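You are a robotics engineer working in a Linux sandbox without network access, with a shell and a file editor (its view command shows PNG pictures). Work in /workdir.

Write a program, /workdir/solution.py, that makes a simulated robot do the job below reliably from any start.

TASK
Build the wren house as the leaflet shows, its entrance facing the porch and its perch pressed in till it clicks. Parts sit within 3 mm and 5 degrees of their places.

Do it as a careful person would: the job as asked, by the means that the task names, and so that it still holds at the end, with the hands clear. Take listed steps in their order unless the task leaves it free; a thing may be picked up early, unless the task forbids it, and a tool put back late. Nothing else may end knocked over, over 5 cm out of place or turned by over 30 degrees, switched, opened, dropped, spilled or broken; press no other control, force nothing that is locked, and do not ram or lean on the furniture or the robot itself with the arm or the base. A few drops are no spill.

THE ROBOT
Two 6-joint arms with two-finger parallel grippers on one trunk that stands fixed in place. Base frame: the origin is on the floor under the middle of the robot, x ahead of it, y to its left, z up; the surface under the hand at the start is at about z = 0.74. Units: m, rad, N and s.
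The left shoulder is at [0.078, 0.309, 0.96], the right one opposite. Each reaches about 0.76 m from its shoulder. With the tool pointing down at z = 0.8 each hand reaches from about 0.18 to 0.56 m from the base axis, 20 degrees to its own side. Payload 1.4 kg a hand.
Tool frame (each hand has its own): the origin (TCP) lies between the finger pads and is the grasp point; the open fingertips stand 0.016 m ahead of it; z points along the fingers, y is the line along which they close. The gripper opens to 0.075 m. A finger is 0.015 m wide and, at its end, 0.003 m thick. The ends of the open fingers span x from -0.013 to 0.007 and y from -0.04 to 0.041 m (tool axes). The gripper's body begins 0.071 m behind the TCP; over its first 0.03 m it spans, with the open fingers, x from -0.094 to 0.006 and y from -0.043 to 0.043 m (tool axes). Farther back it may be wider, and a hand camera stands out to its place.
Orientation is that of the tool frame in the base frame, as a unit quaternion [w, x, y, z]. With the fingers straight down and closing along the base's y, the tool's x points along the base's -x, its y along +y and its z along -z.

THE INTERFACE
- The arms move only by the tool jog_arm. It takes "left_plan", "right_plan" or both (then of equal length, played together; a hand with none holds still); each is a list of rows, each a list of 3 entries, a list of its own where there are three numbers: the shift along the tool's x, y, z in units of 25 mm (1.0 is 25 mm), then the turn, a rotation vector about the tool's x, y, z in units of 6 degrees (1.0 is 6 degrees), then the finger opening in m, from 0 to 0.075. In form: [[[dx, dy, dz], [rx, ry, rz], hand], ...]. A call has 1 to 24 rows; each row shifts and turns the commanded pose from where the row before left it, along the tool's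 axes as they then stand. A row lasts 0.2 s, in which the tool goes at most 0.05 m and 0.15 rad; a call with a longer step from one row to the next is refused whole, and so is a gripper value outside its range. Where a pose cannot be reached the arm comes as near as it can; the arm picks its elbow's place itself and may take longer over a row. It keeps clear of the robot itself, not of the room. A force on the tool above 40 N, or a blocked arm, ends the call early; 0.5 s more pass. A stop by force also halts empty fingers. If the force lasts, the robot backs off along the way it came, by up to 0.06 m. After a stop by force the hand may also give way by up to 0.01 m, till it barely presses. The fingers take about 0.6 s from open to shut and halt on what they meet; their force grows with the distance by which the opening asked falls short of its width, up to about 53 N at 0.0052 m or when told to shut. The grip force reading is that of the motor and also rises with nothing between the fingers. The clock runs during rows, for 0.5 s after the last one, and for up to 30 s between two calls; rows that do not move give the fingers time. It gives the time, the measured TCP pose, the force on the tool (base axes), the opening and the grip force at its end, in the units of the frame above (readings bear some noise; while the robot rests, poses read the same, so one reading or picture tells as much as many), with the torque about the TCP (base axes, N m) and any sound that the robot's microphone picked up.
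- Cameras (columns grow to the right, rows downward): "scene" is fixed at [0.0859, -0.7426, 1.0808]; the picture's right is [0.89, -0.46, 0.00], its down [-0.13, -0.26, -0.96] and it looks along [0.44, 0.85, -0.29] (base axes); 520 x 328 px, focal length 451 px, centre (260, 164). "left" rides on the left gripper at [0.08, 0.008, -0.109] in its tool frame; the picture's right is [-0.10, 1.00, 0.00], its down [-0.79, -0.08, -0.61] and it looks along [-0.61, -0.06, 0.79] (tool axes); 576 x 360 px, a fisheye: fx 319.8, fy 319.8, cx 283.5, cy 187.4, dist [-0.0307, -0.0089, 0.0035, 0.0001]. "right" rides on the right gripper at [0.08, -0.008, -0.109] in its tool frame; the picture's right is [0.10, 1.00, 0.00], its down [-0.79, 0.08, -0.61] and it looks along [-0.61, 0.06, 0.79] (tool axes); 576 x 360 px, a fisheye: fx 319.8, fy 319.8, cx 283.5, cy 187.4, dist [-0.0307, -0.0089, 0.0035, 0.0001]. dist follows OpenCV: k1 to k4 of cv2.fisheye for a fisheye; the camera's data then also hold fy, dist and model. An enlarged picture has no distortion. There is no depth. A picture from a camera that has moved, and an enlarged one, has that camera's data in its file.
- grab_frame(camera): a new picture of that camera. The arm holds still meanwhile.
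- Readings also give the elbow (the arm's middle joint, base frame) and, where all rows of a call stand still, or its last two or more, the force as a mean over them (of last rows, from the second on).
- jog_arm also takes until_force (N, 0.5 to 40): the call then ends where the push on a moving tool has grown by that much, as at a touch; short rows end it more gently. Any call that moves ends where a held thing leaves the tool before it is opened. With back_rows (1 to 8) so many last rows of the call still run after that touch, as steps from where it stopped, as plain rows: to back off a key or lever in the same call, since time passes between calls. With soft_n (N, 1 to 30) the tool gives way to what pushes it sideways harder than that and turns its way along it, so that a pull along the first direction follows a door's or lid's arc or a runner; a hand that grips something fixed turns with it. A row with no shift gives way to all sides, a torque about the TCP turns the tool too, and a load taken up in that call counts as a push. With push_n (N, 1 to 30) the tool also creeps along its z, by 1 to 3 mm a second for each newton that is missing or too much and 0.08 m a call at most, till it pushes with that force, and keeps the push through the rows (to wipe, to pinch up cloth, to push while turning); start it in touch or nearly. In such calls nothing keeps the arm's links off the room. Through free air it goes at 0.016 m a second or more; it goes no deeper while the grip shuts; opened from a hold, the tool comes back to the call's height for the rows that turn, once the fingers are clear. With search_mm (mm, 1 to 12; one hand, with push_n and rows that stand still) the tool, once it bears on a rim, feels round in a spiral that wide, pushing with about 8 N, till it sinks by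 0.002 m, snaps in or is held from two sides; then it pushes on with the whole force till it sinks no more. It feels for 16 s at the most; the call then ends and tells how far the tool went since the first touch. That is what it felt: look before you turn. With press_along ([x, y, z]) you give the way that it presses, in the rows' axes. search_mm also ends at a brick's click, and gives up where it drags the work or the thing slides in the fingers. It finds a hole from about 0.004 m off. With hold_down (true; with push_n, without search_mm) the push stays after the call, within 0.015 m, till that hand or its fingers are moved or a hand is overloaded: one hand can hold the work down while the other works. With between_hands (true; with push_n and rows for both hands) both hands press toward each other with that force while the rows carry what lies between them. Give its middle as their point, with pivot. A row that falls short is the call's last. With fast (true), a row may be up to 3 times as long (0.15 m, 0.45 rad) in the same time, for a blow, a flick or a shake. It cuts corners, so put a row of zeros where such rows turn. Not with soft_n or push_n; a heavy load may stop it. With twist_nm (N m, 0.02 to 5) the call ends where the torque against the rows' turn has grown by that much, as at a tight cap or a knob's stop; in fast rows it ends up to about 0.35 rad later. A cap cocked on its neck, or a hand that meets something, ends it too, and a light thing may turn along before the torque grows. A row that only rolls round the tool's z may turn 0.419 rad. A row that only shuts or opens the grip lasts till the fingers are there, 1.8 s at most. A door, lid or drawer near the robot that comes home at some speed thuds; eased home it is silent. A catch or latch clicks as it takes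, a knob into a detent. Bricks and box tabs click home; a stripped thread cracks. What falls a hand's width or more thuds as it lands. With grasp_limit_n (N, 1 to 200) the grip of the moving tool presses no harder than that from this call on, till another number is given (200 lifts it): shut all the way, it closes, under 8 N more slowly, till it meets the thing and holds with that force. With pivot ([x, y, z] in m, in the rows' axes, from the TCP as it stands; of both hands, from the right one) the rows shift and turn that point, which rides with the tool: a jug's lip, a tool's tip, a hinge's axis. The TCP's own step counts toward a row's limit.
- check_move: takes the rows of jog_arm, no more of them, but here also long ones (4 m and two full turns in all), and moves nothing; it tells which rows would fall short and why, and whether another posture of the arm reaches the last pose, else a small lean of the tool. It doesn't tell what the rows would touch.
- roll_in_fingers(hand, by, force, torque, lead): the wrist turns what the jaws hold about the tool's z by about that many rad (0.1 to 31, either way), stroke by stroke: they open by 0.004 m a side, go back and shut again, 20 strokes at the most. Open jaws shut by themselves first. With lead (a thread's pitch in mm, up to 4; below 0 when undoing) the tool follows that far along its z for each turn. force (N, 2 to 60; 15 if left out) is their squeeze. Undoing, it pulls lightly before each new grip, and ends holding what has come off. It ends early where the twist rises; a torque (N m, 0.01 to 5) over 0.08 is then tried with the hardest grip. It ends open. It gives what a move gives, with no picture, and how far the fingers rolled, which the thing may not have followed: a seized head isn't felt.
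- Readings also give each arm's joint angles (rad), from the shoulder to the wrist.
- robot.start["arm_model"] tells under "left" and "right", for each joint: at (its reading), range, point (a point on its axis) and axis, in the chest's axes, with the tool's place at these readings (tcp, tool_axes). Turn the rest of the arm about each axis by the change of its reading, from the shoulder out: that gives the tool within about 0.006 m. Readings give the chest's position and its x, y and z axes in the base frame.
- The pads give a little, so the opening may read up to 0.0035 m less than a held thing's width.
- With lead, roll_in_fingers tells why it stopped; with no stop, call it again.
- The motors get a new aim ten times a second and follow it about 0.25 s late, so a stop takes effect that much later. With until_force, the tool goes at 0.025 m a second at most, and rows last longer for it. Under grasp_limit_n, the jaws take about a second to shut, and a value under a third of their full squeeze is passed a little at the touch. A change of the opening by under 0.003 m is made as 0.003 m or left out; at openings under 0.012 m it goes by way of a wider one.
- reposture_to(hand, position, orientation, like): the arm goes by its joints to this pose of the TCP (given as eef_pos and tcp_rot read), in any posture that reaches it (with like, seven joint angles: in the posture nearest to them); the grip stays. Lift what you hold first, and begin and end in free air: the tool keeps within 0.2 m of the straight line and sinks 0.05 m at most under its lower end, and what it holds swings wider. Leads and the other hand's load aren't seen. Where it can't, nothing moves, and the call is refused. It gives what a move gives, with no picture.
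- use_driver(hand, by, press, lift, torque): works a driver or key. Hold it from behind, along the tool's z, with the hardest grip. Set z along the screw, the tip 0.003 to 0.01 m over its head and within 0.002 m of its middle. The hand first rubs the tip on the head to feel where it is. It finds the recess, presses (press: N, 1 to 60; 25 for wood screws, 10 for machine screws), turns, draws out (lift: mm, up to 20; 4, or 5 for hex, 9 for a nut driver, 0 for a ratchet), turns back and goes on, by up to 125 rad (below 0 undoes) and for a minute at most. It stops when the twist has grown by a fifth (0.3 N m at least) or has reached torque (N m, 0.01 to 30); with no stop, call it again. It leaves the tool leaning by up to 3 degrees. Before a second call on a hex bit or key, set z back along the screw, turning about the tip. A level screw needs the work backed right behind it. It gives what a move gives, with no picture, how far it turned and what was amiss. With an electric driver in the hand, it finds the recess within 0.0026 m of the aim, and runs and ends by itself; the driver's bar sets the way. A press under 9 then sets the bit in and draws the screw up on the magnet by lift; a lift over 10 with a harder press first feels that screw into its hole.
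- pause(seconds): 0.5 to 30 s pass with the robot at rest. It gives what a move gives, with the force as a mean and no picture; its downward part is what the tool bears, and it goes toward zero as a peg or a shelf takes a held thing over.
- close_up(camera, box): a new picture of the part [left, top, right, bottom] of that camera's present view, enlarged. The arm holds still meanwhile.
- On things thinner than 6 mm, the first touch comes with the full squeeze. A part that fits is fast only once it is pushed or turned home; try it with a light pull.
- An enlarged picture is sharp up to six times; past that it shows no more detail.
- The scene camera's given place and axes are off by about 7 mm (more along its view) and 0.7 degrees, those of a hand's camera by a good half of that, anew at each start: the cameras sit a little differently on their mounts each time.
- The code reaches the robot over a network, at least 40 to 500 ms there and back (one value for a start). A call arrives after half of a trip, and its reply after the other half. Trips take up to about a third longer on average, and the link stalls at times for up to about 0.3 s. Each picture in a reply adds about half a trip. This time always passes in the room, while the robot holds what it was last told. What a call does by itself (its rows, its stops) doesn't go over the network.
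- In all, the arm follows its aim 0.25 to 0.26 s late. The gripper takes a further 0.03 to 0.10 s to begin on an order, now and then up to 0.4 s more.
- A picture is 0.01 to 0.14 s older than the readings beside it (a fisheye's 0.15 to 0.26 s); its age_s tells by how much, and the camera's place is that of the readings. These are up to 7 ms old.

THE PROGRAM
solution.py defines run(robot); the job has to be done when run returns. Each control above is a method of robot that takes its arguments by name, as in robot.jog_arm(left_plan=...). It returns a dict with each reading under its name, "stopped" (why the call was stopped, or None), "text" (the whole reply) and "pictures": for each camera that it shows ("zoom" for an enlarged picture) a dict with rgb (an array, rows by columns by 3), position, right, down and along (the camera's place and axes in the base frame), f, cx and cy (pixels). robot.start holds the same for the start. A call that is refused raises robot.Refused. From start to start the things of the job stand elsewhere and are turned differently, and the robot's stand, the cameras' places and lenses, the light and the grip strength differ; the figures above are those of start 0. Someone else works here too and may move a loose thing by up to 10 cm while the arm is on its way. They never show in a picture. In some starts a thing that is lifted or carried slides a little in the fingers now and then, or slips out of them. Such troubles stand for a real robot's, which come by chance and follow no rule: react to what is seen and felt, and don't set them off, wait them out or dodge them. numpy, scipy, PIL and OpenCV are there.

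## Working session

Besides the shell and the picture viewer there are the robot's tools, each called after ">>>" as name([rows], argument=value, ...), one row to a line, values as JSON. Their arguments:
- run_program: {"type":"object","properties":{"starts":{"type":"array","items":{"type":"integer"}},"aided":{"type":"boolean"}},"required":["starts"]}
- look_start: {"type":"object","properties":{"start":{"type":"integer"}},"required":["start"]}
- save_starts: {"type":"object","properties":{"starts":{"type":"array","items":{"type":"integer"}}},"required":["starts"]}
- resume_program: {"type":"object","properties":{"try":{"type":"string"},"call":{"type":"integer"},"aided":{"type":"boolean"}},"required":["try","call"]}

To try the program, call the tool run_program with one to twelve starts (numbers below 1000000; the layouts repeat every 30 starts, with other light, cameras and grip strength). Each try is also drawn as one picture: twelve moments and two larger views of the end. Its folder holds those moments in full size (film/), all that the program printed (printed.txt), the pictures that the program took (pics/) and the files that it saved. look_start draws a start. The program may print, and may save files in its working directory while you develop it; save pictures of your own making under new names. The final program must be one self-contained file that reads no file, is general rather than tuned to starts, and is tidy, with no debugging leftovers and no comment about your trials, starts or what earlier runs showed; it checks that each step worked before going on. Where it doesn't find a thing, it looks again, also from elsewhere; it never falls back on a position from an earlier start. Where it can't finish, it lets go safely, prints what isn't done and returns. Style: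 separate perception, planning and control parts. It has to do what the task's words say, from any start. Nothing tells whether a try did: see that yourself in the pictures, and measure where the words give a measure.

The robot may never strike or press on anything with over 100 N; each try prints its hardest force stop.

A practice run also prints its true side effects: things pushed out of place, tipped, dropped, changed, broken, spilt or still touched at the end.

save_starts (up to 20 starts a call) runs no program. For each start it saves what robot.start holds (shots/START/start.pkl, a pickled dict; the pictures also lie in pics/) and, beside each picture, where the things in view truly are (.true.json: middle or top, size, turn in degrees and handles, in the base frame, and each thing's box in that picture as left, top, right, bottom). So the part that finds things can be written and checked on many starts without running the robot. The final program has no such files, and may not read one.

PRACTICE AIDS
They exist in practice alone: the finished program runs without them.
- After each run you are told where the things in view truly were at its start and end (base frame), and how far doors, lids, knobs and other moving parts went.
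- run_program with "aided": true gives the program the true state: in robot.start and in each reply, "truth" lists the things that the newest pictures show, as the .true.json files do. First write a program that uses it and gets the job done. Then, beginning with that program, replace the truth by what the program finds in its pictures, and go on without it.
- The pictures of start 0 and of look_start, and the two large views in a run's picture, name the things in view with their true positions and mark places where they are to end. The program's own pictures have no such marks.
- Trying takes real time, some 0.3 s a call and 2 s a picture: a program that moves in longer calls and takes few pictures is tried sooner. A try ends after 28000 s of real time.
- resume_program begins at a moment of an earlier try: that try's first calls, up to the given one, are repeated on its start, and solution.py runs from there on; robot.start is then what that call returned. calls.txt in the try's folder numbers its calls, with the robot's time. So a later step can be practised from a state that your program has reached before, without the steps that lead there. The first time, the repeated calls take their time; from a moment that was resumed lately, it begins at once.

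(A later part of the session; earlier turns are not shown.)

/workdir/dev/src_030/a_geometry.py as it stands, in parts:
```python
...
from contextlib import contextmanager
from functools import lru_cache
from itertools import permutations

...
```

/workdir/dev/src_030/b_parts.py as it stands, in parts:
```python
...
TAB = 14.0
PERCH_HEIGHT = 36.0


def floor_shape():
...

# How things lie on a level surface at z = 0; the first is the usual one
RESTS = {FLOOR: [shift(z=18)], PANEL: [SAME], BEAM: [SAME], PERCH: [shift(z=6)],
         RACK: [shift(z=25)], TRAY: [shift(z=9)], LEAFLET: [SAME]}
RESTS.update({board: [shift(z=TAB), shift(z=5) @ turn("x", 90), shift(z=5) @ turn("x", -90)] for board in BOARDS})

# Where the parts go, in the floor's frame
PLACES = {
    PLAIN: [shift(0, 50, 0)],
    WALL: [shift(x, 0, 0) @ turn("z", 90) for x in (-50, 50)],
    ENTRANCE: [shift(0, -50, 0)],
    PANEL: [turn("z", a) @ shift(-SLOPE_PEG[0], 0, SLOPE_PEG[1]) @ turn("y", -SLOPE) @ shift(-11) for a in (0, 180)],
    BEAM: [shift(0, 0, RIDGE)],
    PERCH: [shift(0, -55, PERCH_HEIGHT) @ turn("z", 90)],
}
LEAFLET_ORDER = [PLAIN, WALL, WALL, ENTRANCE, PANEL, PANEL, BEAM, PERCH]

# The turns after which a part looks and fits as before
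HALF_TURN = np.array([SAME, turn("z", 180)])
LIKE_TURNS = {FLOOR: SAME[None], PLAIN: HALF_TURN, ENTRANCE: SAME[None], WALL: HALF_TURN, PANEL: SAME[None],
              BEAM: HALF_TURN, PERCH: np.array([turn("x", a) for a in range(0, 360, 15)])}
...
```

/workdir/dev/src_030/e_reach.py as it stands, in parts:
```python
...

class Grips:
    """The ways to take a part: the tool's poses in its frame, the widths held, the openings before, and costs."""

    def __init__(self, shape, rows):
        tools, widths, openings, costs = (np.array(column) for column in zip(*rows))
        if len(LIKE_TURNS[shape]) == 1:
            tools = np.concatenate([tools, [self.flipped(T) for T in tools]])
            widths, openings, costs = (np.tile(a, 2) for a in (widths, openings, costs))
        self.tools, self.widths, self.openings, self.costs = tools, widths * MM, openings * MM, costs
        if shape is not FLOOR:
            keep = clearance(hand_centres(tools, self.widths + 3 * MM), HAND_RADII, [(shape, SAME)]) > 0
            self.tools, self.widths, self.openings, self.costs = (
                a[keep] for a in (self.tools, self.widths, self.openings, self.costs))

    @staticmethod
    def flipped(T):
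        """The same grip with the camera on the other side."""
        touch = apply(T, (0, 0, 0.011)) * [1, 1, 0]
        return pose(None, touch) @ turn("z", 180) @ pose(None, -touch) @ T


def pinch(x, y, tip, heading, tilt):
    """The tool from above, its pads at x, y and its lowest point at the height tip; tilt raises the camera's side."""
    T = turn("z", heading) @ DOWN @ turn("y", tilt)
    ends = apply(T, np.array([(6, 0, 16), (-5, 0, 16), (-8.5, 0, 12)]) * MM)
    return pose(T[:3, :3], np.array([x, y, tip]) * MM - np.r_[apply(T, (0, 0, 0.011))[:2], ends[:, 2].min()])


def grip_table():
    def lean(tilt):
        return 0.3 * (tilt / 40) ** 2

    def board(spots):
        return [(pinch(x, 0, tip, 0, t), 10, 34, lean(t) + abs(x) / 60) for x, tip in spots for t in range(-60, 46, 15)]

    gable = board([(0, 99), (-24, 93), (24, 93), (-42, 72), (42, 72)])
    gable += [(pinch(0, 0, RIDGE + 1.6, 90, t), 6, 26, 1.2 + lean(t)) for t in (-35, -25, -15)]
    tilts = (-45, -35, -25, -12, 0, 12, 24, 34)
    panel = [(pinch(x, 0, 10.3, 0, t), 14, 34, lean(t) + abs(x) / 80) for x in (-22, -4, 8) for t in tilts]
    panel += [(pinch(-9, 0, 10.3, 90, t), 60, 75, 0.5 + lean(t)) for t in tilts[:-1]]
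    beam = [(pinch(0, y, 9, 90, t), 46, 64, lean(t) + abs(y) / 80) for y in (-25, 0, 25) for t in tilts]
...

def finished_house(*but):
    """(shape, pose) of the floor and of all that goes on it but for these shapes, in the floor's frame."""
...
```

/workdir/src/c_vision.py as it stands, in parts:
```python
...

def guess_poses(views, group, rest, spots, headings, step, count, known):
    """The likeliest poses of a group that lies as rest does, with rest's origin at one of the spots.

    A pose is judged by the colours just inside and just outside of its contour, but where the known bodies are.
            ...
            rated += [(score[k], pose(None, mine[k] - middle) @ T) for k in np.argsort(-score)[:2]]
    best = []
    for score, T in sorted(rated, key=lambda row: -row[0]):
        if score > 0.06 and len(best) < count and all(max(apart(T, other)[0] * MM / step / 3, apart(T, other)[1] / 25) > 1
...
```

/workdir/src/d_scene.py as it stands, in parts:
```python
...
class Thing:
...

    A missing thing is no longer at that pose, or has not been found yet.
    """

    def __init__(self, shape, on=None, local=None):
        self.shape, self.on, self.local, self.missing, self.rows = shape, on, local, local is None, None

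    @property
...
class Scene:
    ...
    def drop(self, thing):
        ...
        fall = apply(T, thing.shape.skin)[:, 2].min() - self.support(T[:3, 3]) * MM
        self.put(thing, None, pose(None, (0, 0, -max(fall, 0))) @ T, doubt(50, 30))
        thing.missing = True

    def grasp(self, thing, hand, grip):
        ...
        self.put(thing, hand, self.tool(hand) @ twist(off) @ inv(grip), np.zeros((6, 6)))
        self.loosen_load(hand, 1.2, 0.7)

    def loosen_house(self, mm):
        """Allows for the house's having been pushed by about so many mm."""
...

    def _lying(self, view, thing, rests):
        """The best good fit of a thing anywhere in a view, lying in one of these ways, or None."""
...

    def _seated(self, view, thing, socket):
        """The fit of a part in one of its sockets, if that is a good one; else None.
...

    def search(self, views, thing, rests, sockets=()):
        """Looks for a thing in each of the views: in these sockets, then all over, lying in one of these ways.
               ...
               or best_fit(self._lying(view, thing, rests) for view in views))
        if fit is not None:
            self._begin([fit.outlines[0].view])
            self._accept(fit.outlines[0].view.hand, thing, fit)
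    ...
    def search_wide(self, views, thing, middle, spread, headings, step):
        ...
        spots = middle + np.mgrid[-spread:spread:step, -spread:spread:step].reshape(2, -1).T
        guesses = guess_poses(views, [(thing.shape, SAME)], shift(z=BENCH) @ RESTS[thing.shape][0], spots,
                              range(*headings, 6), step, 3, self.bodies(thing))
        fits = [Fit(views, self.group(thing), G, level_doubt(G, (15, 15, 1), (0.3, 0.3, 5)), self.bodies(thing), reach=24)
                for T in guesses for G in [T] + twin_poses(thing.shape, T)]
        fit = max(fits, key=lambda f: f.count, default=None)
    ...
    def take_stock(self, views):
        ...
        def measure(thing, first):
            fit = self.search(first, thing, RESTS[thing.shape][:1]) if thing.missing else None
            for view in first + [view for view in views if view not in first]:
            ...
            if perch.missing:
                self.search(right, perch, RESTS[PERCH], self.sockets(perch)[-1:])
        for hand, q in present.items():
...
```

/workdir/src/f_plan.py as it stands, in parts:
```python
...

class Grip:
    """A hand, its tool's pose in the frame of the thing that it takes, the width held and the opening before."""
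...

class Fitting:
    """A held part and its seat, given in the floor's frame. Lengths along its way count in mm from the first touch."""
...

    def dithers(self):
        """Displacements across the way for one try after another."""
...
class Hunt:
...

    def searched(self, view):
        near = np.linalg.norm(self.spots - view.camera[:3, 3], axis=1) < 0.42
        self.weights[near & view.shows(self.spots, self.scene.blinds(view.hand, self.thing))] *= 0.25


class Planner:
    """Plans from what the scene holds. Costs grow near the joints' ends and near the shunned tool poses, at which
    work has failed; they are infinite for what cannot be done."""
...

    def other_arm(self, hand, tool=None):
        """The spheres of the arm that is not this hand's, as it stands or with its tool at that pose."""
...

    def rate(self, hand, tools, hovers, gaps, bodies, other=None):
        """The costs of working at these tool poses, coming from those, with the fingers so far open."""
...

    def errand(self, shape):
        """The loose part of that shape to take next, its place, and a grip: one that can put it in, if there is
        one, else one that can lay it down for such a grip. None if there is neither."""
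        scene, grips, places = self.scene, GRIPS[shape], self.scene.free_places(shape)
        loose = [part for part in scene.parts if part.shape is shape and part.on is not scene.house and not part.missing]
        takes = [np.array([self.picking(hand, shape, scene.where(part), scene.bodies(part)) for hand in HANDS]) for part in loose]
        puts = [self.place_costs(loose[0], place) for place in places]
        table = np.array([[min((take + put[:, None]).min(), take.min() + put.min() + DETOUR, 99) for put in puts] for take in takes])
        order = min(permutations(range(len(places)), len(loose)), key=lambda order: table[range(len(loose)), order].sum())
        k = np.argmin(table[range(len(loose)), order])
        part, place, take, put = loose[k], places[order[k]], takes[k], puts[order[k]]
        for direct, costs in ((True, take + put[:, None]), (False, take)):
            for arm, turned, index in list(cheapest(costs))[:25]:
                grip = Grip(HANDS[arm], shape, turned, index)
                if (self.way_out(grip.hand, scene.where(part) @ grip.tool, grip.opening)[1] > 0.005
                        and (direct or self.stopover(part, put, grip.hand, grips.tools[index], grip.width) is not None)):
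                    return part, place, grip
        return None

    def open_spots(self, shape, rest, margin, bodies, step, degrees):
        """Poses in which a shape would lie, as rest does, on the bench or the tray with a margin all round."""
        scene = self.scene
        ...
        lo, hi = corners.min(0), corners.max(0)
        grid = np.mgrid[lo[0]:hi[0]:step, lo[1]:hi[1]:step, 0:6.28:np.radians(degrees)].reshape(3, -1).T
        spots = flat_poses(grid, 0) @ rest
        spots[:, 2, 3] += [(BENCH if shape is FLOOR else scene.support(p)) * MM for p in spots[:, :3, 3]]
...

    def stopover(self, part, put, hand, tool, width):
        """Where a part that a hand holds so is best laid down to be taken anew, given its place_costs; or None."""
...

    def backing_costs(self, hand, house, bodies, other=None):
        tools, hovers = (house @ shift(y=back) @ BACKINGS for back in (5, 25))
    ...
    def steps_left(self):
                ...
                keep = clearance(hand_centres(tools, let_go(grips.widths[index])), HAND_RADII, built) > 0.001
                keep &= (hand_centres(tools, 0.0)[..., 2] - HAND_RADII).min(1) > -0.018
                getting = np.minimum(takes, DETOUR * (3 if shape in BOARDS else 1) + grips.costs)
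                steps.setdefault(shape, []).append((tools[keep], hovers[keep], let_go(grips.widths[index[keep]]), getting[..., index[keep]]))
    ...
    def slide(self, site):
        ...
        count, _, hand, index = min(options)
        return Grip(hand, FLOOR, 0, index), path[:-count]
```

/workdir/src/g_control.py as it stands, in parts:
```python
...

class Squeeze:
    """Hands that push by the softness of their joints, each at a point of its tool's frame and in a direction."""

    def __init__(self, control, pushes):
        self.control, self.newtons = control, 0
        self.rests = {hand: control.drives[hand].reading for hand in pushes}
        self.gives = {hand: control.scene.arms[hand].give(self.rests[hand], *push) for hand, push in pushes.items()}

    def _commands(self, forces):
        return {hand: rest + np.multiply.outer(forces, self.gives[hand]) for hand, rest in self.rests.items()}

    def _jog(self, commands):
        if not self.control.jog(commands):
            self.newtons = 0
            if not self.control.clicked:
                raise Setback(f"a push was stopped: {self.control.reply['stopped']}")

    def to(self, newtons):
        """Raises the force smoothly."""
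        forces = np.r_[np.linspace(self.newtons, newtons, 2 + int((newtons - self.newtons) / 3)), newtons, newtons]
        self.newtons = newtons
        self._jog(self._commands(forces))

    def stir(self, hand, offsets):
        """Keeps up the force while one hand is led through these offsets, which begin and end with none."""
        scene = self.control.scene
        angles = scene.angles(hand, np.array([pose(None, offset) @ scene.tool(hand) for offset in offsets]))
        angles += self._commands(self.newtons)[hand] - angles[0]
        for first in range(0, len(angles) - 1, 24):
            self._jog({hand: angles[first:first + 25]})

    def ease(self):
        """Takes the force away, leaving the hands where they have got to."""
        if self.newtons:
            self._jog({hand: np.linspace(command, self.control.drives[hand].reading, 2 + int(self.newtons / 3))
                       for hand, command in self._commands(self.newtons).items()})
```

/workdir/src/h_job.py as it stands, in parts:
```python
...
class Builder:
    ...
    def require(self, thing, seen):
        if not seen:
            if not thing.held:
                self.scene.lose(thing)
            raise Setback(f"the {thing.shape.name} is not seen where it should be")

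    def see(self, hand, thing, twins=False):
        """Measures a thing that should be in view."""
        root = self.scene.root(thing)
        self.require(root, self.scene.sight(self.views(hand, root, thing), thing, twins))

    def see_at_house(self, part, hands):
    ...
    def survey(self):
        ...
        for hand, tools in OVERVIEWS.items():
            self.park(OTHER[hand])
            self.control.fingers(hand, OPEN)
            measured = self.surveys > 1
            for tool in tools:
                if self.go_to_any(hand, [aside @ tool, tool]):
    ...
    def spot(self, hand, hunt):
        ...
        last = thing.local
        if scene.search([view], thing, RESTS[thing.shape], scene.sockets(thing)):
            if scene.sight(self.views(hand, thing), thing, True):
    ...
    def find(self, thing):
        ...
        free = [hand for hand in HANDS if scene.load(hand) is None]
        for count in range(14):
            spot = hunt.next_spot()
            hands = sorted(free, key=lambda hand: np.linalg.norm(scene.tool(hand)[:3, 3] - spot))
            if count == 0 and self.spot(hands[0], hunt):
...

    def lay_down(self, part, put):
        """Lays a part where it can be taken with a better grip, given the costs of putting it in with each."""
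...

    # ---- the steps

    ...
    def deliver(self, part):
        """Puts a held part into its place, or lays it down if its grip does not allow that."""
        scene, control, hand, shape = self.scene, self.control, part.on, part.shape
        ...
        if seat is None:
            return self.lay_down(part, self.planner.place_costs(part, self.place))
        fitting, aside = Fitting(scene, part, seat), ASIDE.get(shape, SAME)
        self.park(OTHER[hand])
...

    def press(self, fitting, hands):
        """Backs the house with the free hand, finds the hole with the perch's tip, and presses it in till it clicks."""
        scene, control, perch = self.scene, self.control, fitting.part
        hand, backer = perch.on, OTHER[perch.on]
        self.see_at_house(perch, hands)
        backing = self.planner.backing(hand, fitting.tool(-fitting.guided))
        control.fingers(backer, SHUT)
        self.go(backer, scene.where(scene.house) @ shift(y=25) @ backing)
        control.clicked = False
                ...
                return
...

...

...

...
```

```bash
cd /workdir/dev; rm -rf src_031; cp -r ../src src_031; cat > t.py <<'EOF'
from ed import edit
edit('b_parts.py',[
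(("# How things lie on a level surface","# Where the parts go"),'''# How things lie on a level surface at z = 0; the first is the usual one
RESTS = {FLOOR: [shift(z=18)], PANEL: [SAME], BEAM: [SAME, shift(z=18) @ turn("y", 180)], PERCH: [shift(z=6)],
         RACK: [shift(z=25)], TRAY: [shift(z=9)], LEAFLET: [SAME]}
RESTS.update({board: [shift(z=5) @ turn("x", 90), shift(z=5) @ turn("x", -90)] for board in BOARDS})


def set_on_level(shape, T):
    """The pose T raised or lowered till the shape touches the level z = 0."""
    return pose(None, (0, 0, -apply(T, np.vstack(shape.corners))[:, 2].min())) @ T


def leanings(shape):
    """Poses on a level surface at z = 0 with one side of a shape up after another, in steps of about 35 degrees."""
    return [set_on_level(shape, turn("x", tilt) @ turn("z", around)) for tilt in range(0, 181, 30)
            for around in np.arange(0, 359, 360 / max(1, 2 * round(5 * np.sin(np.radians(tilt)))))
            if around < 180 or len(LIKE_TURNS[shape]) == 1]


'''),
])
edit('e_reach.py',[
(("class Grips:","def finished_house("),'''class Grips:
    """The ways to take a part: the tool's poses in its frame, the widths held, the openings before, and costs.
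    Those that cost RESCUE or more are meant for a part that has fallen."""

    RESCUE = 6.0

    def __init__(self, shape, rows):
        tools, widths, openings, costs = (np.array(column) for column in zip(*rows))
        keep = (clearance(hand_centres(tools, (widths + 3) * MM), HAND_RADII, [(shape, SAME)]) > 0) | (shape is FLOOR)
        self.tools, self.widths, self.openings, self.costs = tools[keep], widths[keep] * MM, openings[keep] * MM, costs[keep]


def pinches(x, y, tip, headings, tilts, width, opening, cost=0.0, rest=SAME):
    """Rows for Grips with the tool from above a thing that lies as rest does, its pads at x, y and its lowest point
    at the height tip. A tilt raises the camera's side."""
    rows = []
    for heading, tilt in product(headings, tilts):
        T = turn("z", heading) @ DOWN @ turn("y", tilt)
        ends = apply(T, np.array([(6, 0, 16), (-5, 0, 16), (-8.5, 0, 12)]) * MM)
        T[:3, 3] = np.array([x, y, tip]) * MM - np.r_[apply(T, (0, 0, 0.011))[:2], ends[:, 2].min()]
        rows.append((inv(rest) @ T, width, opening, cost + 0.3 * (tilt / 40) ** 2))
    return rows


def rim_pinches(shape, upright, angles, headings, width):
    """Rows for Grips on the faces of a flat part, from these sides of it; upright puts its faces toward +y and -y."""
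    rows = []
    for angle, x in product(angles, (-25, 0, 25)):
        rest = turn("y", angle) @ upright
        top = apply(rest, np.vstack(shape.corners))[:, 2].max() / MM
        rows += pinches(x, 0, top - 20, headings, (-45, -15, 20), width, 30, Grips.RESCUE + abs(x) / 60, rest)
    return rows


def board_grips(shape):
    """By the faces; a gable also by its top peg; when lying flat, by that peg or by the ends of the tab."""
    sides = (0, 180) if shape is ENTRANCE else (0,)
    spots = [(0, 66), (-24, 66), (24, 66)] if shape is WALL else [(0, 99), (-24, 93), (24, 93), (-42, 72), (42, 72)]
    rows = [row for x, tip in spots for row in pinches(x, 0, tip, sides, range(-60, 46, 15), 10, 34, abs(x) / 60)]
    rows += rim_pinches(shape, shift(z=-45), (90, 180, 270), sides, 10)
    ends = [(-8.5, 2 * TAB_HALVES[shape], 0.0), (-11.5, 2 * TAB_HALVES[shape], 0.5)]
    if shape is not WALL:
        rows += pinches(0, 0, RIDGE + 1.6, np.add(sides, 90), (-35, -25, -15), 6, 26, 1.2)
        ends += [(RIDGE / 1 + 8.5, 6, 0.5)]
    for side, (z, width, cost) in product(sides, ends):
        rows += pinches(0, -z, 1.6, (90, -90), range(-45, 46, 15), width, min(width + 16, 75), Grips.RESCUE + cost,
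                        RESTS[shape][0] @ turn("z", side))
    return rows


def grip_table():
    tilts, along, across = (-45, -35, -25, -12, 0, 12, 24, 34), (0, 180), (90, -90)
    panel = [row for x in (-22, -4, 8) for row in pinches(x, 0, 10.3, along, tilts, 14, 34, abs(x) / 80)]
    panel += pinches(-9, 0, 10.3, across, tilts[:-1], 60, 75, 0.5)
    panel += rim_pinches(PANEL, turn("x", 90) @ shift(z=-4), (0, 90, 180, 270), along, 8)
    beam = [row for y in (-25, 0, 25) for row in pinches(0, y, 9, [90], tilts, 46, 64, abs(y) / 80)]
    beam += [row for y in (-45, 45) for row in pinches(0, y, 1.6, [90], tilts, 46, 64, Grips.RESCUE, RESTS[BEAM][1])]
    perch = [(T, width, opening, 0.3 * ((t - 35) / 40) ** 2) for t in (26, 32, 37, 45, 52)
             for T, width, opening, _ in pinches(-17, 0, -4.4, [180], [t], 12, 26)]
    for x, opening, cost in ((-17, 26, 0.3), (-7, 20, 0.8), (-29, 20, 0.8)):
        perch += pinches(x, 0, -4.4, along, (-40, -20, 0), 12, opening, cost)
    perch += pinches(-13.5, 0, -4.4, across, (-35, -20, 0), 45, 56, 1)
    floor = [row for x, y, headings, width in ((-65.25, 0, across, 19.5), (65.25, 0, across, 19.5),
                                               (0, 62.75, along, 14.5), (0, -77.75, along, 44.5))
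             for tilt in (-35, -20, 0) for row in pinches(x, y, -12, headings, [tilt], width, width + 7.5, (tilt / 42) ** 2)]
    table = {PANEL: panel, BEAM: beam, PERCH: perch, FLOOR: floor, **{shape: board_grips(shape) for shape in BOARDS}}
    return {shape: Grips(shape, rows) for shape, rows in table.items()}


'''),
])
edit('a_geometry.py',[("from itertools import permutations","from itertools import permutations, product")])
edit('e_reach.py',[
("    ends = [(-8.5, 2 * TAB_HALVES[shape], 0.0), (-11.5, 2 * TAB_HALVES[shape], 0.5)]\n","    tab = 40 if shape is WALL else 56\n    ends = [(-8.5, tab, 0.0), (-11.5, tab, 0.5)]\n"),
("RIDGE / 1 + 8.5","RIDGE + 8.5"),
])
EOF
python t.py; cat > t.py <<'EOF'
from dbg import *
import sys
from e_reach import *
new={s.name:g for s,g in GRIPS.items()}
import importlib.util,subprocess
old=pickle.loads(subprocess.check_output([sys.executable,'-c',"import sys,pickle;sys.path.insert(0,'/workdir/dev/src_031');from e_reach import *;sys.stdout.buffer.write(pickle.dumps({s.name:(g.tools,g.costs) for s,g in GRIPS.items()}))"]))
for n,g in new.items():
    T,c=old[n]; d=np.abs(T[:,None]-g.tools).max((2,3)); k=d.argmin(1)
    print(n,len(T),(g.costs<6).sum(),len(g.tools),'%.4f'%d.min(1).max(),np.abs(c-g.costs[k]).max().round(2), np.unique(g.widths[g.costs>=6],return_counts=True))
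for s in (WALL,ENTRANCE,PANEL,BEAM): print(s.name,len(leanings(s)))
g=GRIPS[PLAIN]
for T,w,c in zip(g.tools,g.widths,g.costs):
    if c>=6 and abs(w-0.01)>1e-4: U=RESTS[PLAIN][0]@T; print(w,c.round(2),(U[:3,3]*1e3).round(),U[:3,2],U[:3,0])
EOF
python t.py
```

```text
roof panel 62 62 118 0.0000 0.0 (array([0.01]), array([56]))
ridge beam 24 24 40 0.0000 0.0 (array([0.05]), array([16]))
perch 29 29 29 0.0000 0.0 (array([], dtype=float64), array([], dtype=int64))
floor 24 24 24 0.0000 0.1 (array([], dtype=float64), array([], dtype=int64))
plain gable 41 41 89 0.0000 0.0 (array([0.01, 0.01, 0.06]), array([ 5, 27, 16]))
entrance gable 76 76 172 0.0000 0.0 (array([0.01, 0.01, 0.06]), array([10, 54, 32]))
wall 24 24 67 0.0000 0.0 (array([0.01, 0.04]), array([27, 16]))
wall 19
entrance gable 36
roof panel 36
ridge beam 19
0.056 6.04 [-0.  6. 19.] [ 0.    0.26 -0.97] [-0.   -0.97 -0.26]
0.056 6.0 [-0.  8. 18.] [ 0.  0. -1.] [-0. -1. -0.]
0.056 6.04 [ 0. 11. 18.] [-0.   -0.26 -0.97] [-0.   -0.97  0.26]
0.056 6.38 [-0. 16. 17.] [ 0.   -0.71 -0.71] [-0.    0.71 -0.71]
0.056 6.17 [-0. 14. 18.] [ 0.   -0.5  -0.87] [-0.    0.87 -0.5 ]
0.056 6.88 [-0.  4. 17.] [ 0.    0.71 -0.71] [-0.   -0.71 -0.71]
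0.056 6.67 [-0.  6. 18.] [ 0.    0.5  -0.87] [-0.   -0.87 -0.5 ]
0.056 6.54 [-0.  9. 19.] [ 0.    0.26 -0.97] [-0.   -0.97 -0.26]
0.056 6.5 [-0. 11. 18.] [ 0.  0. -1.] [-0. -1. -0.]
0.056 6.54 [ 0. 14. 18.] [-0.   -0.26 -0.97] [-0.   -0.97  0.26]
0.056 6.67 [ 0. 17. 18.] [-0.   -0.5  -0.87] [-0.   -0.87  0.5 ]
0.056 6.88 [ 0. 19. 16.] [-0.   -0.71 -0.71] [-0.   -0.71  0.71]
0.056 6.88 [-0. 19. 17.] [ 0.   -0.71 -0.71] [-0.    0.71 -0.71]
0.056 6.67 [-0. 17. 18.] [ 0.   -0.5  -0.87] [-0.    0.87 -0.5 ]
0.056 6.54 [-0. 14. 19.] [ 0.   -0.26 -0.97] [-0.    0.97 -0.26]
0.056 6.5 [-0. 12. 18.] [ 0. -0. -1.] [-0.  1. -0.]
0.006 6.88 [  -0. -141.   17.] [ 0.    0.71 -0.71] [-0.   -0.71 -0.71]
0.006 6.67 [  -0. -139.   18.] [ 0.    0.5  -0.87] [-0.   -0.87 -0.5 ]
0.006 6.54 [  -0. -131.   19.] [ 0.   -0.26 -0.97] [-0.    0.97 -0.26]
0.006 6.5 [  -0. -134.   18.] [ 0. -0. -1.] [-0.  1. -0.]
0.006 6.54 [   0. -136.   18.] [-0.    0.26 -0.97] [-0.    0.97  0.26]
```

```bash
cd /workdir/dev; cat > t.py <<'EOF'
from ed import edit
edit('e_reach.py',[
("width, opening, cost=0.0, rest=SAME):","width, opening, cost=0.0, rest=SAME, best=0):"),
("at the height tip. A tilt raises the camera's side.","at the height tip. A tilt raises the camera's side, and costs the more the farther it is from the best one."),
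("cost + 0.3 * (tilt / 40) ** 2))","cost + 0.3 * ((tilt - best) / 40) ** 2))"),
(("    perch = [(T, width","    for x, opening, cost in"),"    perch = pinches(-17, 0, -4.4, [180], (26, 32, 37, 45, 52), 12, 26, best=35)\n"),
(("    floor = [row for x","    table = {"),'''    floor = []
    for x, y, headings, width in ((-65.25, 0, across, 19.5), (65.25, 0, across, 19.5), (0, 62.75, along, 14.5), (0, -77.75, along, 44.5)):
        floor += pinches(x, y, -12, headings, (-35, -20, 0), width, width + 7.5, width / 300, best=35)
'''),
])
edit('f_plan.py',[
("""    def searched(self, view):
        near = np.linalg.norm(self.spots - view.camera[:3, 3], axis=1) < 0.42
        self.weights[near & view.shows(self.spots, self.scene.blinds(view.hand, self.thing))] *= 0.25
""","""    def searched(self, view):
        \"\"\"Takes weight off the spots that a view has shown, unless something of the thing's colour lies near them.\"\"\"
        near = np.linalg.norm(self.spots - view.camera[:3, 3], axis=1) < 0.42
        strays = coloured_spots(view, self.thing.shape.main_colour, TRAY_TOP * MM, 0.01, view.covered(self.scene.lookalikes(self.thing)))
        bare = (cdist(self.spots[:, :2], strays) < 0.04).sum(1) < 15
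        self.weights[near & bare & view.shows(self.spots, self.scene.blinds(view.hand, self.thing))] *= 0.25
"""),
(("    def errand(self, shape):","    def open_spots("),'''    def errand(self, shape):
        """The loose part of that shape to take next (one that has fallen first), its place, and a grip: one that can
        put it in, if there is one, else one from which it can be taken anew. None if there is neither."""
        scene, places = self.scene, self.scene.free_places(shape)
        loose = [part for part in scene.parts if part.shape is shape and part.on is not scene.house and not part.missing]
        takes = [np.array([self.picking(hand, shape, scene.where(part), scene.bodies(part)) for hand in HANDS]) for part in loose]
        puts = [self.place_costs(loose[0], place) for place in places]
        table = np.array([[min((take + put[:, None]).min(), take.min() + put.min() + DETOUR, 99) for put in puts] for take in takes])
        order = min(permutations(range(len(places)), len(loose)), key=lambda order: table[range(len(loose)), order].sum())
        k = np.argmin(table[range(len(loose)), order] - 50 * np.array([part.fallen for part in loose]))
        part, place, take, put = loose[k], places[order[k]], takes[k], puts[order[k]]
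        handed = np.minimum(put[::-1].min(1), DETOUR)[:, None, None]
        for costs, change in ((take + put[:, None], None), (take, self.stopover), (take + handed, self.meeting)):
            for arm, turned, index in list(cheapest(costs))[:25]:
                grip = Grip(HANDS[arm], shape, turned, index)
                if (self.way_out(grip.hand, scene.where(part) @ grip.tool, grip.opening)[1] > 0.005
                        and (change is None or change(part, put, grip) is not None)):
                    return part, place, grip
        return None

'''),
("        grid = np.mgrid[lo[0]:hi[0]:step, lo[1]:hi[1]:step, 0:6.28:np.radians(degrees)].reshape(3, -1).T\n",
 "        grid = np.mgrid[lo[0]:hi[0]:step, lo[1]:hi[1]:step, 0:6.28:np.radians(degrees)].reshape(3, -1).T\n"),
(("    def stopover(self","    def backing_costs("),'''    def stopover(self, part, put, held):
        """Where a part that is held with this grip is best laid down to be taken anew, given its place_costs; or None."""
        shape, grips, bodies = part.shape, GRIPS[part.shape], self.scene.bodies(part)
        rest, likes, put = RESTS[shape][0], LIKE_TURNS[shape], dict(zip(HANDS, put))

        def depths(tools, gaps):
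            """For each like turn and each grip, how far the hand would reach below the surface."""
            centres = hand_centres((rest @ likes[:, None] @ tools).reshape(-1, 4, 4), np.tile(gaps, len(likes)))
            return (HAND_RADII - centres[..., 2]).max(1).reshape(len(likes), -1)

        def strains(arm, tools, fit):
            tools, costs = spots[:, None] @ (likes[:, None] @ tools)[fit], np.full((len(spots),) + fit.shape, np.inf)
            costs[:, fit] = self.strain(arm, tools, LIFT @ tools)
            return costs

        depth, fit = depths(held.tool[None], [let_go(held.width)]), depths(grips.tools, grips.openings) < 0.001
        if depth.min() > 0.005:
            return None
        spots = self.open_spots(shape, turn("z", self.random.uniform(0, 30)) @ rest, 0.025, bodies, 0.035, 30)
        onward = np.min([(3 * strains(arm, grips.tools, fit) + grips.costs + put[arm]).min((1, 2)) for arm in HANDS], axis=0)
        onward += 2 * np.linalg.norm(spots[:, :3, 3] - self.scene.where(part)[:3, 3], axis=1)
        costs = strains(held.hand, held.tool[None], depth < 0.005) + 200 * np.maximum(depth, 0) + onward[:, None, None]
        for k, turned, _ in list(cheapest(costs))[:60]:
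            T = pose(None, (0, 0, max(depth[turned, 0], 0))) @ spots[k] @ likes[turned]
            tool = (T @ held.tool)[None]
            if (np.isfinite(self.rate(held.hand, tool, LIFT @ tool, let_go(held.width), bodies)).all()
                    and any(np.isfinite(self.picking(arm, shape, spots[k], bodies) + put[arm]).any() for arm in HANDS)):
                return T
        return None

    def meeting(self, part, put, held):
        """A pose in mid-air for a part that is held with this grip, and the other hand's grip on it there: one that
        can put it in, given its place_costs, or else any. None if there is none."""
        shape, grips, bodies, taker = part.shape, GRIPS[part.shape], self.scene.bodies(part), OTHER[held.hand]
        giver, options = hand_centres(held.tool[None], let_go(held.width))[0], []
        costs = np.tile(np.minimum(put[HANDS.index(taker)], 3 * DETOUR) + grips.costs, (len(LIKE_TURNS[shape]), 1))
        for turned, index in cheapest(costs):
            grip = Grip(taker, shape, turned, index)
            distances = cdist(hand_centres(grip.tool[None], grip.opening)[0], giver) - HAND_RADII[:, None] - HAND_RADII
            if distances.min() > 0.012 and len(options) < 24:
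                options.append((grip, costs[turned, index]))
        if not options:
            return None
        x = self.random.uniform((0.27, -0.16, 0.92, -np.pi, -1.6, -1.6), (0.45, 0.16, 1.06, np.pi, 1.6, 1.6), (4000, 6))
        poses = np.tile(SAME, (len(x), 1, 1))
        poses[:, :3, :3] = spin(1, x[:, 5]) @ spin(0, x[:, 4]) @ spin(2, x[:, 3]) @ (DOWN @ inv(held.tool))[:3, :3]
        poses[:, :3, 3] = x[:, :3] - poses[:, :3, :3] @ shape.middle

        def strain(grip):
            return self.strain(grip.hand, poses @ grip.tool, poses @ grip.tool @ shift(z=-60))

        costs = np.array([3 * strain(grip) + cost for grip, cost in options]) + 3 * strain(held)
        for k, row in list(cheapest(costs))[:80]:
            T, grip = poses[row], options[k][0]
            rooms = [self.room(a.hand, T @ a.tool @ np.array([SAME, shift(z=-60)]), a.opening, bodies,
                               other=self.other_arm(a.hand, T @ b.tool, b.opening)) for a, b in ((held, grip), (grip, held))]
            if np.min(rooms) > 0.01 and clearance(apply(T[None], shape.skin), 0, bodies + FURNITURE) >= 0.02:
                return T, grip
        return None

    def refuge(self, part):
        """An open spot on which a held part can be set down as it is, or None."""
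        scene, bodies = self.scene, self.scene.bodies(part)
        spots = self.open_spots(part.shape, set_on_level(part.shape, pose(scene.where(part)[:3, :3])), 0.025, bodies, 0.035, 30)
        tools = spots @ inv(part.local)
        costs = self.rate(part.on, tools, LIFT @ tools, let_go(scene.gap[part.on]), bodies)
        return next((spots[k] for k, in cheapest(costs)), None)

'''),
(("    def other_arm(self","    def rate("),'''    def other_arm(self, hand, tool=None, gap=None):
        """The spheres of the arm that is not this hand's, as it stands or with its tool at that pose."""
        other = OTHER[hand]
        centres, radii = self.spheres(other, (self.scene.tool(other) if tool is None else tool)[None], gap or self.scene.gap[other])
        return centres[0], radii

'''),
(("class Grip:","class Fitting:"),'''@dataclass
class Grip:
    """A hand, its tool's pose in the frame of the thing that it takes, the width held and the opening before."""

    hand: str
    tool: np.ndarray
    width: float
    opening: float

    @classmethod
    def listed(cls, hand, shape, turned, index):
        grips = GRIPS[shape]
        return cls(hand, LIKE_TURNS[shape][turned] @ grips.tools[index], grips.widths[index], grips.openings[index])


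'''),
("grip = Grip(HANDS[arm], shape, turned, index)","grip = Grip.listed(HANDS[arm], shape, turned, index)"),
("grip = Grip(taker, shape, turned, index)","grip = Grip.listed(taker, shape, turned, index)"),
("return Grip(hand, FLOOR, 0, index), path","return Grip.listed(hand, FLOOR, 0, index), path"),
("                keep &= (hand_centres(tools, 0.0)[..., 2] - HAND_RADII).min(1) > -0.018\n",
 "                keep &= ((hand_centres(tools, 0.0)[..., 2] - HAND_RADII).min(1) > -0.018) & (grips.costs[index] < grips.RESCUE)\n"),
("""    def dithers(self):""","""    def entered(self):
        return self.depth() > 2 and self.miss() < 0.006

    def dithers(self):"""),
])
edit('a_geometry.py',[("from functools import","from dataclasses import dataclass\nfrom functools import")])
EOF
python t.py
```

```text
(no output)
```

```bash
cd /workdir/dev; cat > t.py <<'EOF'
from ed import edit
edit('c_vision.py',[
('''def guess_poses(views, group, rest, spots, headings, step, count, known):
    """The likeliest poses of a group that lies as rest does, with rest's origin at one of the spots.
''','''def rate_poses(views, group, rest, spots, headings, step, known):
    """(score, pose) of likely poses of a group that lies as rest does, with rest's origin at one of the spots.
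'''),
("""    best = []
    for score, T in sorted(rated""",'''    return rated


def likeliest(rated, step, count):
    """So many of the rated poses, none of them close to a better one."""
    best = []
    for score, T in sorted(rated'''),
])
edit('d_scene.py',[
("""    A missing thing is no longer at that pose, or has not been found yet.
""","""    A missing thing is no longer at that pose, or has not been found yet; a fallen one may lie in any way.
"""),
("        self.shape, self.on, self.local, self.missing, self.rows = shape, on, local, local is None, None\n",
 "        self.shape, self.on, self.local, self.rows = shape, on, local, None\n        self.missing, self.fallen = local is None, False\n"),
("""        self.put(thing, None, pose(None, (0, 0, -max(fall, 0))) @ T, doubt(50, 30))
        thing.missing = True
""","""        self.put(thing, None, pose(None, (0, 0, -max(fall, 0))) @ T, doubt(50, 30))
        thing.missing = thing.fallen = True
"""),
("        self.loosen_load(hand, 1.2, 0.7)\n","        self.loosen_load(hand, 1.2, 0.7)\n        thing.fallen = False\n"),
(("    def _lying(self","    def _seated("),'''    def lookalikes(self, thing):
        """The bodies that could be taken for a thing by their colour."""
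        colours = ("wood", "orange") if thing.shape is PERCH else (self.group(thing)[-1 if thing is self.rack else 0][0].main_colour,)
        return [(shape, T) for shape, T in self.bodies(thing) if shape.main_colour in colours or shape is LEAFLET]

    def _lying(self, view, thing, rests, tilt):
        """The best good fit of a thing anywhere in a view, lying in one of these ways or tilted by about so many
        degrees from it; or None."""
        group, known = self.group(thing), self.lookalikes(thing)
        anchor, S = group[-1] if thing is self.rack else group[0]
        step, rated, masked = anchor.radius / 10, [], view.covered(known)
        for rest in rests:
            rest = shift(z=BENCH if thing in (self.house, self.rack) else TRAY_TOP - 3) @ rest
            middle = apply(rest @ S, anchor.middle)
            spots = coloured_spots(view, anchor.main_colour, middle[2], step, masked)
            if anchor is PERCH:
                spots = spots[cdist(spots, [near.local[:2, 3] for near in (thing, self.tray) if near.local is not None]).min(1) < 0.25]
            if len(spots) > 12:
                headings = np.arange(0, 180 if thing.shape in (FLOOR, PANEL, BEAM) and abs(rest[2, 2]) > 0.99 else 360, 12)
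                rated += rate_poses([view], group, pose(None, -middle * [1, 1, 0]) @ rest, spots, headings, step,
                                    [body for body in known if body[0] is not BORDER])
        fits = [self._fit([view], thing, T, level_doubt(T, (1.5 * step / MM, 1.5 * step / MM, 4 + tilt), (tilt, tilt, 8)))
                for T in likeliest(rated, step, min((6 if anchor is PERCH else 3) * len(rests), 14))]
        fit = best_fit(fit for fit in fits if view.filling(anchor, fit.pose @ S, masked) > 0.35)
        if fit is None or fit.share < 0.4:
            return None
        fit = best_fit([fit] + [self._fit([view], thing, T, level_doubt(T, 6, (tilt, tilt, 4))) for T in twin_poses(thing.shape, fit.pose)])
        contour = (~Outline(view, group, fit.pose, whole=True).crease).sum()
        if fit.share < 0.65 or fit.count < 0.45 * contour:
            return None
        return self._ring_side(view, thing, fit) if thing.shape is ENTRANCE else fit

    def _ring_side(self, view, gable, fit):
        """Of a fit of the entrance gable and its half turn, the one with the brass ring on the right face; None if the
        view does not show that."""
        eye = unit(apply(inv(fit.pose), view.camera[:3, 3]) - RING)
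        ring = apply(fit.pose, RING + spin(1, np.arange(24) * np.pi / 12) @ np.array([17.5, 6 * np.sign(eye[1]), 0]) * MM)
        ring = ring[view.shows(ring, self.blinds(view.hand, gable))]
        if abs(eye[1]) < 0.3 or len(ring) < 8:
            return None
        bare = sample(view.likeness("red"), view.project(apply(inv(view.camera), ring))[None]).mean() > 0.4
        return fit if bare == (eye[1] > 0) else self._fit([view], gable, fit.pose @ HALF_TURN[1], doubt(2, 1.5))

'''),
(("    def search(self","        if fit is not None:\n            self._begin([fit.out"),'''    def search(self, views, thing, sockets=()):
        """Looks for a thing in each of the views: in these sockets, then all over. Gives the best fit, or None."""
        self.place_views(views)
        ways = [(RESTS[thing.shape], 2), (leanings(thing.shape), 12)] if thing.fallen else [(RESTS[thing.shape][:1], 2)]
        fit = (best_fit(self._seated(view, thing, socket) for view in views for socket in sockets)
               or best_fit(self._lying(view, thing, *way) for view in views for way in ways))
'''),
("""        guesses = guess_poses(views, [(thing.shape, SAME)], shift(z=BENCH) @ RESTS[thing.shape][0], spots,
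                              range(*headings, 6), step, 3, self.bodies(thing))
""","""        rated = rate_poses(views, [(thing.shape, SAME)], shift(z=BENCH) @ RESTS[thing.shape][0], spots,
                           range(*headings, 6), step, self.bodies(thing))
"""),
("                for T in guesses for G in [T] + twin_poses","                for T in likeliest(rated, step, 3) for G in [T] + twin_poses"),
("self.search(first, thing, RESTS[thing.shape][:1]) if","self.search(first, thing) if"),
("self.search(right, perch, RESTS[PERCH], self.sockets(perch)[-1:])","self.search(right, perch, self.sockets(perch)[-1:])"),
])
edit('b_parts.py',[
("PERCH_HEIGHT = 36.0\n","PERCH_HEIGHT = 36.0\nRING = np.array([0, 0, 75]) * MM\n"),
])
edit('g_control.py',[
(("class Squeeze:",None),'''class Squeeze:
    """Hands that push by the softness of their joints, each at a point of its tool's frame and in a direction."""

    def __init__(self, control, pushes):
        self.control, self.scene, self.pushes = control, control.scene, pushes
        self.starts = {hand: self.scene.tool(hand) for hand in pushes}
        self.commands = {hand: self.scene.q[hand] for hand in pushes}

    def _jog(self, commands):
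        self.commands = {hand: angles[-1] for hand, angles in commands.items()} | {
            hand: command for hand, command in self.commands.items() if hand not in commands}
        if not self.control.jog(commands):
            self.commands = {hand: self.scene.q[hand] for hand in self.pushes}
            if not self.control.clicked:
                raise Setback(f"a push was stopped: {self.control.reply['stopped']}")

    def to(self, newtons):
        """Goes smoothly over to this force. A soft hand strays sideways as it gains ground, so each is led back to the
        line that it began on."""
        commands = {}
        for hand, (point, direction) in self.pushes.items():
            start = self.starts[hand]
            ground = (apply(self.scene.tool(hand), point) - apply(start, point)) @ direction
            rest = self.scene.angles(hand, pose(None, ground * direction) @ start)
            command = rest + self.scene.arms[hand].give(rest, point, newtons * direction)
            commands[hand] = self.commands[hand] + np.outer([0, 0.25, 0.5, 0.75, 1, 1], command - self.commands[hand])
        self._jog(commands)

    def stir(self, hand, offsets):
        """Keeps up the force while one hand is led through these offsets, which begin and end with none."""
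        angles = self.scene.angles(hand, np.array([pose(None, offset) @ self.scene.tool(hand) for offset in offsets]))
        angles += self.commands[hand] - angles[0]
        for first in range(0, len(angles) - 1, 24):
            self._jog({hand: angles[first:first + 25]})
'''),
('''        self.commands = {hand: angles[-1] for hand, angles in commands.items()} | {
            hand: command for hand, command in self.commands.items() if hand not in commands}
''','''        self.commands.update({hand: angles[-1] for hand, angles in commands.items()})
'''),
])
edit('h_job.py',[
("""        \"\"\"Measures a thing that should be in view.\"\"\"
        root = self.scene.root(thing)
        self.require(root, self.scene.sight(self.views(hand, root, thing), thing, twins))
""","""        \"\"\"Measures a thing that should be in view. One that is held is known well enough if it is not.\"\"\"
        root = self.scene.root(thing)
        self.require(root, self.scene.sight(self.views(hand, root, thing), thing, twins) or root.held)
"""),
("scene.search([view], thing, RESTS[thing.shape], scene.sockets(thing))","scene.search([view], thing, scene.sockets(thing))"),
("""        for count in range(14):
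            spot = hunt.next_spot()
""","""        for count in range(14):
            spot, thing.fallen = hunt.next_spot(), thing.fallen or (count > 2 and thing in scene.parts)
"""),
("""        self.park(OTHER[hand])
        planned = scene.where(thing) @ grip.tool
        hover = self.planner.way_out(hand, planned, grip.opening)[0]
""","""        if not thing.held:
            self.park(OTHER[hand])
        planned = scene.where(thing) @ grip.tool
        hover = self.planner.way_out(hand, planned, grip.opening, other=self.planner.other_arm(hand))[0]
"""),
(("    def lay_down(self","    # ---- the steps"),'''    def lay_down(self, part, T, grip):
        """Lays a part down at T, or as nearly so as it can be with the tool at the pose grip in its frame."""
        scene, hand = self.scene, part.on
        lowest = [apply(resting, part.shape.skin)[:, 2].min() for resting in (T, T @ grip @ part.local)]
        tool = pose(None, (0, 0, max(lowest[0] - lowest[1], 0))) @ T @ grip
        self.park(OTHER[hand])
        with self.working_at(hand, tool):
            self.go(hand, LIFT @ tool)
            views = [self.control.look(hand)]
            for thing in (scene.tray, scene.house):
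                scene.sight(views, thing)
            self.control.move(hand, shift(z=6) @ tool)
            self.control.move(hand, shift(z=-1) @ tool, step=0.002)
        self.release(part)
        resting = scene.resting_pose(part, T)
        scene.put(part, None, T if resting is None else resting, doubt(3, 3))
        self.withdraw(hand)
        self.see(hand, part)

    def hand_over(self, part, T, grip):
        """Holds a part at T for the other hand to take with that grip."""
        giver = part.on
        self.park(grip.hand)
        self.go(giver, T @ inv(part.local))
        self.take(part, grip)
        if part.on == grip.hand:
            self.control.fingers(giver, let_go(self.scene.gap[giver]))
            self.scene.loosen_load(grip.hand, 3)
            self.withdraw(giver)
            self.park(giver)

    def regrip(self, part):
        """Lays a part down or hands it over, so that it can be taken with a grip that leads to its place."""
        scene, planner, hand = self.scene, self.planner, part.on
        scene.loosen_load(hand, 1.2)
        scene.sight(self.views(hand, part), part)
        put, held = planner.place_costs(part, self.place), replace(self.grip, tool=inv(part.local))
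        for grip in [held.tool, self.grip.tool] + [inv(slip @ part.local) for slip in SLIPS[:4]]:
            T = planner.stopover(part, put, replace(held, tool=grip))
            if T is not None:
                return self.lay_down(part, T, grip)
        meeting = planner.meeting(part, put, held)
        if meeting is None:
            return self.set_aside(part)
        self.hand_over(part, *meeting)

    def set_aside(self, part):
        """Sets a held part down as it is, on an open spot."""
        T = self.planner.refuge(part)
        if T is None:
            raise Setback(f"the {part.shape.name} can be laid down nowhere")
        part.fallen = True
        self.lay_down(part, T, inv(part.local))

'''),
("or lays it down if its grip does not allow that","or changes its grip if that does not allow it"),
("            return self.lay_down(part, self.planner.place_costs(part, self.place))\n","            return self.regrip(part)\n"),
("self.attempt(self.lay_down, part, np.zeros((len(HANDS), len(GRIPS[part.shape].costs))))","self.attempt(self.set_aside, part)"),
(("    def press(self","    def check("),'''    def press(self, fitting, hands):
        """Backs the house with the free hand, finds the hole with the perch's tip, and presses it in till it clicks."""
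        scene, control, perch = self.scene, self.control, fitting.part
        hand, backer = perch.on, OTHER[perch.on]
        self.see_at_house(perch, hands)
        backing = self.planner.backing(hand, fitting.tool(-fitting.guided))
        control.fingers(backer, SHUT)
        self.go(backer, scene.where(scene.house) @ shift(y=25) @ backing)
        scene.sight([control.look(backer)], scene.house)
        control.clicked = False
        for dither in fitting.dithers():
            control.move(backer, scene.where(scene.house) @ shift(y=3) @ backing)
            control.move(backer, scene.where(scene.house) @ backing, step=0.002)
            scene.loosen_house(1)
            if not fitting.entered():
                self.aim(fitting, [hand], dither)
                control.move(hand, fitting.tool(-1, dither), step=0.002)
                self.push(perch, (1.5, 4, 7), SPIRAL)
            if fitting.entered():
                control.move(hand, fitting.squared())
                self.push(perch, (6, 13, 16, 20, 23))
            if control.clicked:
                return
            if not fitting.entered():
                control.move(hand, fitting.tool(6), step=0.003)
                scene.loosen_house(2)
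        raise Setback("the perch does not click")

    def push(self, perch, forces, stirring=None):
        """Squeezes the house between the perch and the other hand with one force after another till it clicks, under
        the first of them stirring the perch through these offsets in the floor's frame; then eases off and looks."""
        scene, hand, axes = self.scene, perch.on, self.scene.where(self.scene.house)[:3, :3]
        squeeze = Squeeze(self.control, {hand: (perch.local[:3, 3], axes[:, 1]), OTHER[hand]: (FINGERTIPS.mean(0), -axes[:, 1])})
        for newtons in forces:
            if not self.control.clicked:
                squeeze.to(newtons)
            if stirring is not None and newtons == forces[0]:
                squeeze.stir(hand, stirring @ axes.T)
        squeeze.to(0)
        scene.loosen_house(4)
        scene.loosen_load(hand, 0.7)
        scene.sight([self.control.look(OTHER[hand])], scene.house)
        self.see_at_house(perch, [hand])

'''),
(("    def free_hands(self","    def add_part("),'''    def free_hands(self):
        """Takes both hands out of tight spots. A perch that is in its hole would drag the house along, so it is let go."""
        scene, perch = self.scene, self.scene.parts[-1]
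        if scene.house.held:
            self.release(scene.house, self.grip.opening)
        if perch.held and Fitting(scene, perch, PLACES[PERCH][0]).entered():
            self.release(perch)
        for hand in HANDS:
            self.attempt(self.withdraw, hand)

'''),
("""        scene.put(part, None, scene.where(scene.house) @ seat, doubt(2, 2))
""","""        scene.put(part, None, scene.where(scene.house) @ seat, doubt(2, 2))
        part.fallen = True
"""),
])
edit('f_plan.py',[
("""    def entered(self):
        return self.depth() > 2 and self.miss() < 0.006
""",'''    def entered(self):
        return 2 < self.depth() < self.guided + 6 and self.miss() < 0.008

    def squared(self):
        """The tool's pose with the part turned about its leading points till it is square to its place."""
        lead, tool = self.leads.mean(0), self.tool(0)
        return pose(None, apply(self.scene.where(self.part), lead) - apply(tool @ self.part.local, lead)) @ tool
'''),
])
edit('a_geometry.py',[("from dataclasses import dataclass","from dataclasses import dataclass, replace")])
EOF
python t.py;  (timeout 500 python mock2.py 23 & timeout 500 python mock2.py 19; wait) 2>&1 | tail -70
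```

```text
    take floor[424.  87. 758.] left[-65.   0.   4. 127. 127.  -0.]
    release floor[384. 101. 759.]
    take plain gable[551. 352. 765.] left[   3.    0.  116.   -0. -165.   -0.]
    deliver plain gable[547. 352. 801.]
    release plain gable[350. 137. 757.]
    take wall[336. 363. 765.] left[   3.   -0.   83. -178.    0.   23.]
    deliver wall[337. 363. 803.]
    release wall[348.  63. 755.]
    take wall[406. 360. 765.] left[   3.   -0.   83. -178.    0.   23.]
    deliver wall[406. 360. 802.]
    release wall[420. 138. 754.]
    take entrance gable[481. 356. 765.] left[   0.   -0.  115. -180.    0.    0.]
    deliver entrance gable[481. 356. 802.]
    release entrance gable[419.  64. 755.]
    take roof panel[ 523. -327.  749.] right[  -9.    2.   27.  121. -121.   13.]
    deliver roof panel[ 524. -327.  772.]
    release roof panel[354.  70. 858.]
    take roof panel[ 470. -127.  749.] left[  -9.   -8.   26. -101.  101.   42.]
    deliver roof panel[ 471. -126.  763.]
    release roof panel[416. 132. 859.]
    take ridge beam[ 339. -189.  749.] left[  0.   6.  26. 107. 107. -34.]
    deliver ridge beam[ 340. -189.  780.]
    release ridge beam[386. 101. 881.]
    take perch[ 402. -259.  755.] right[-24.   0.  11. 171.  -0.  57.]
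    deliver perch[ 402. -259.  776.]
    release perch[340. 143. 794.]
  !! there is no free route
23 left [] sim 462 calls 239 pics 90 cpu 22
    take plain gable[498. 335. 765.] left[   3.   -0.  116. -178.    0.   23.]
    deliver plain gable[497. 334. 804.]
    release plain gable[362. 139. 755.]
    take wall[285. 357. 765.] left[   3.   -0.   83. -178.    0.   23.]
    deliver wall[284. 357. 802.]
    release wall[354.  72. 754.]
    take wall[354. 350. 765.] left[   3.   -0.   83. -178.    0.   23.]
    deliver wall[354. 350. 802.]
    release wall[434. 133. 754.]
    take entrance gable[429. 342. 765.] left[   0.   -0.  115. -180.    0.    0.]
    deliver entrance gable[428. 342. 803.]
    release entrance gable[422.  59. 754.]
    take roof panel[ 444. -316.  749.] right[ -9.   0.  26. 127. 127.  -0.]
    deliver roof panel[ 445. -316.  775.]
    release roof panel[358.  75. 858.]
    take roof panel[ 406. -126.  749.] left[   4.   -0.   26. -166.    0.   69.]
    deliver roof panel[ 406. -126.  782.]
    release roof panel[428. 125. 859.]
    take ridge beam[ 291. -203.  749.] left[  0.   5.  26. 113. 113. -25.]
    deliver ridge beam[ 293. -203.  778.]
    release ridge beam[393. 100. 880.]
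    take perch[ 298. -318.  763.] right[-25.   3.  10. 153.   8.  64.]
    deliver perch[ 298. -318.  792.]
    release perch[372. 129. 793.]
  !! there is no free route
  !! there is no free route
19 left [] sim 441 calls 236 pics 87 cpu 33
```

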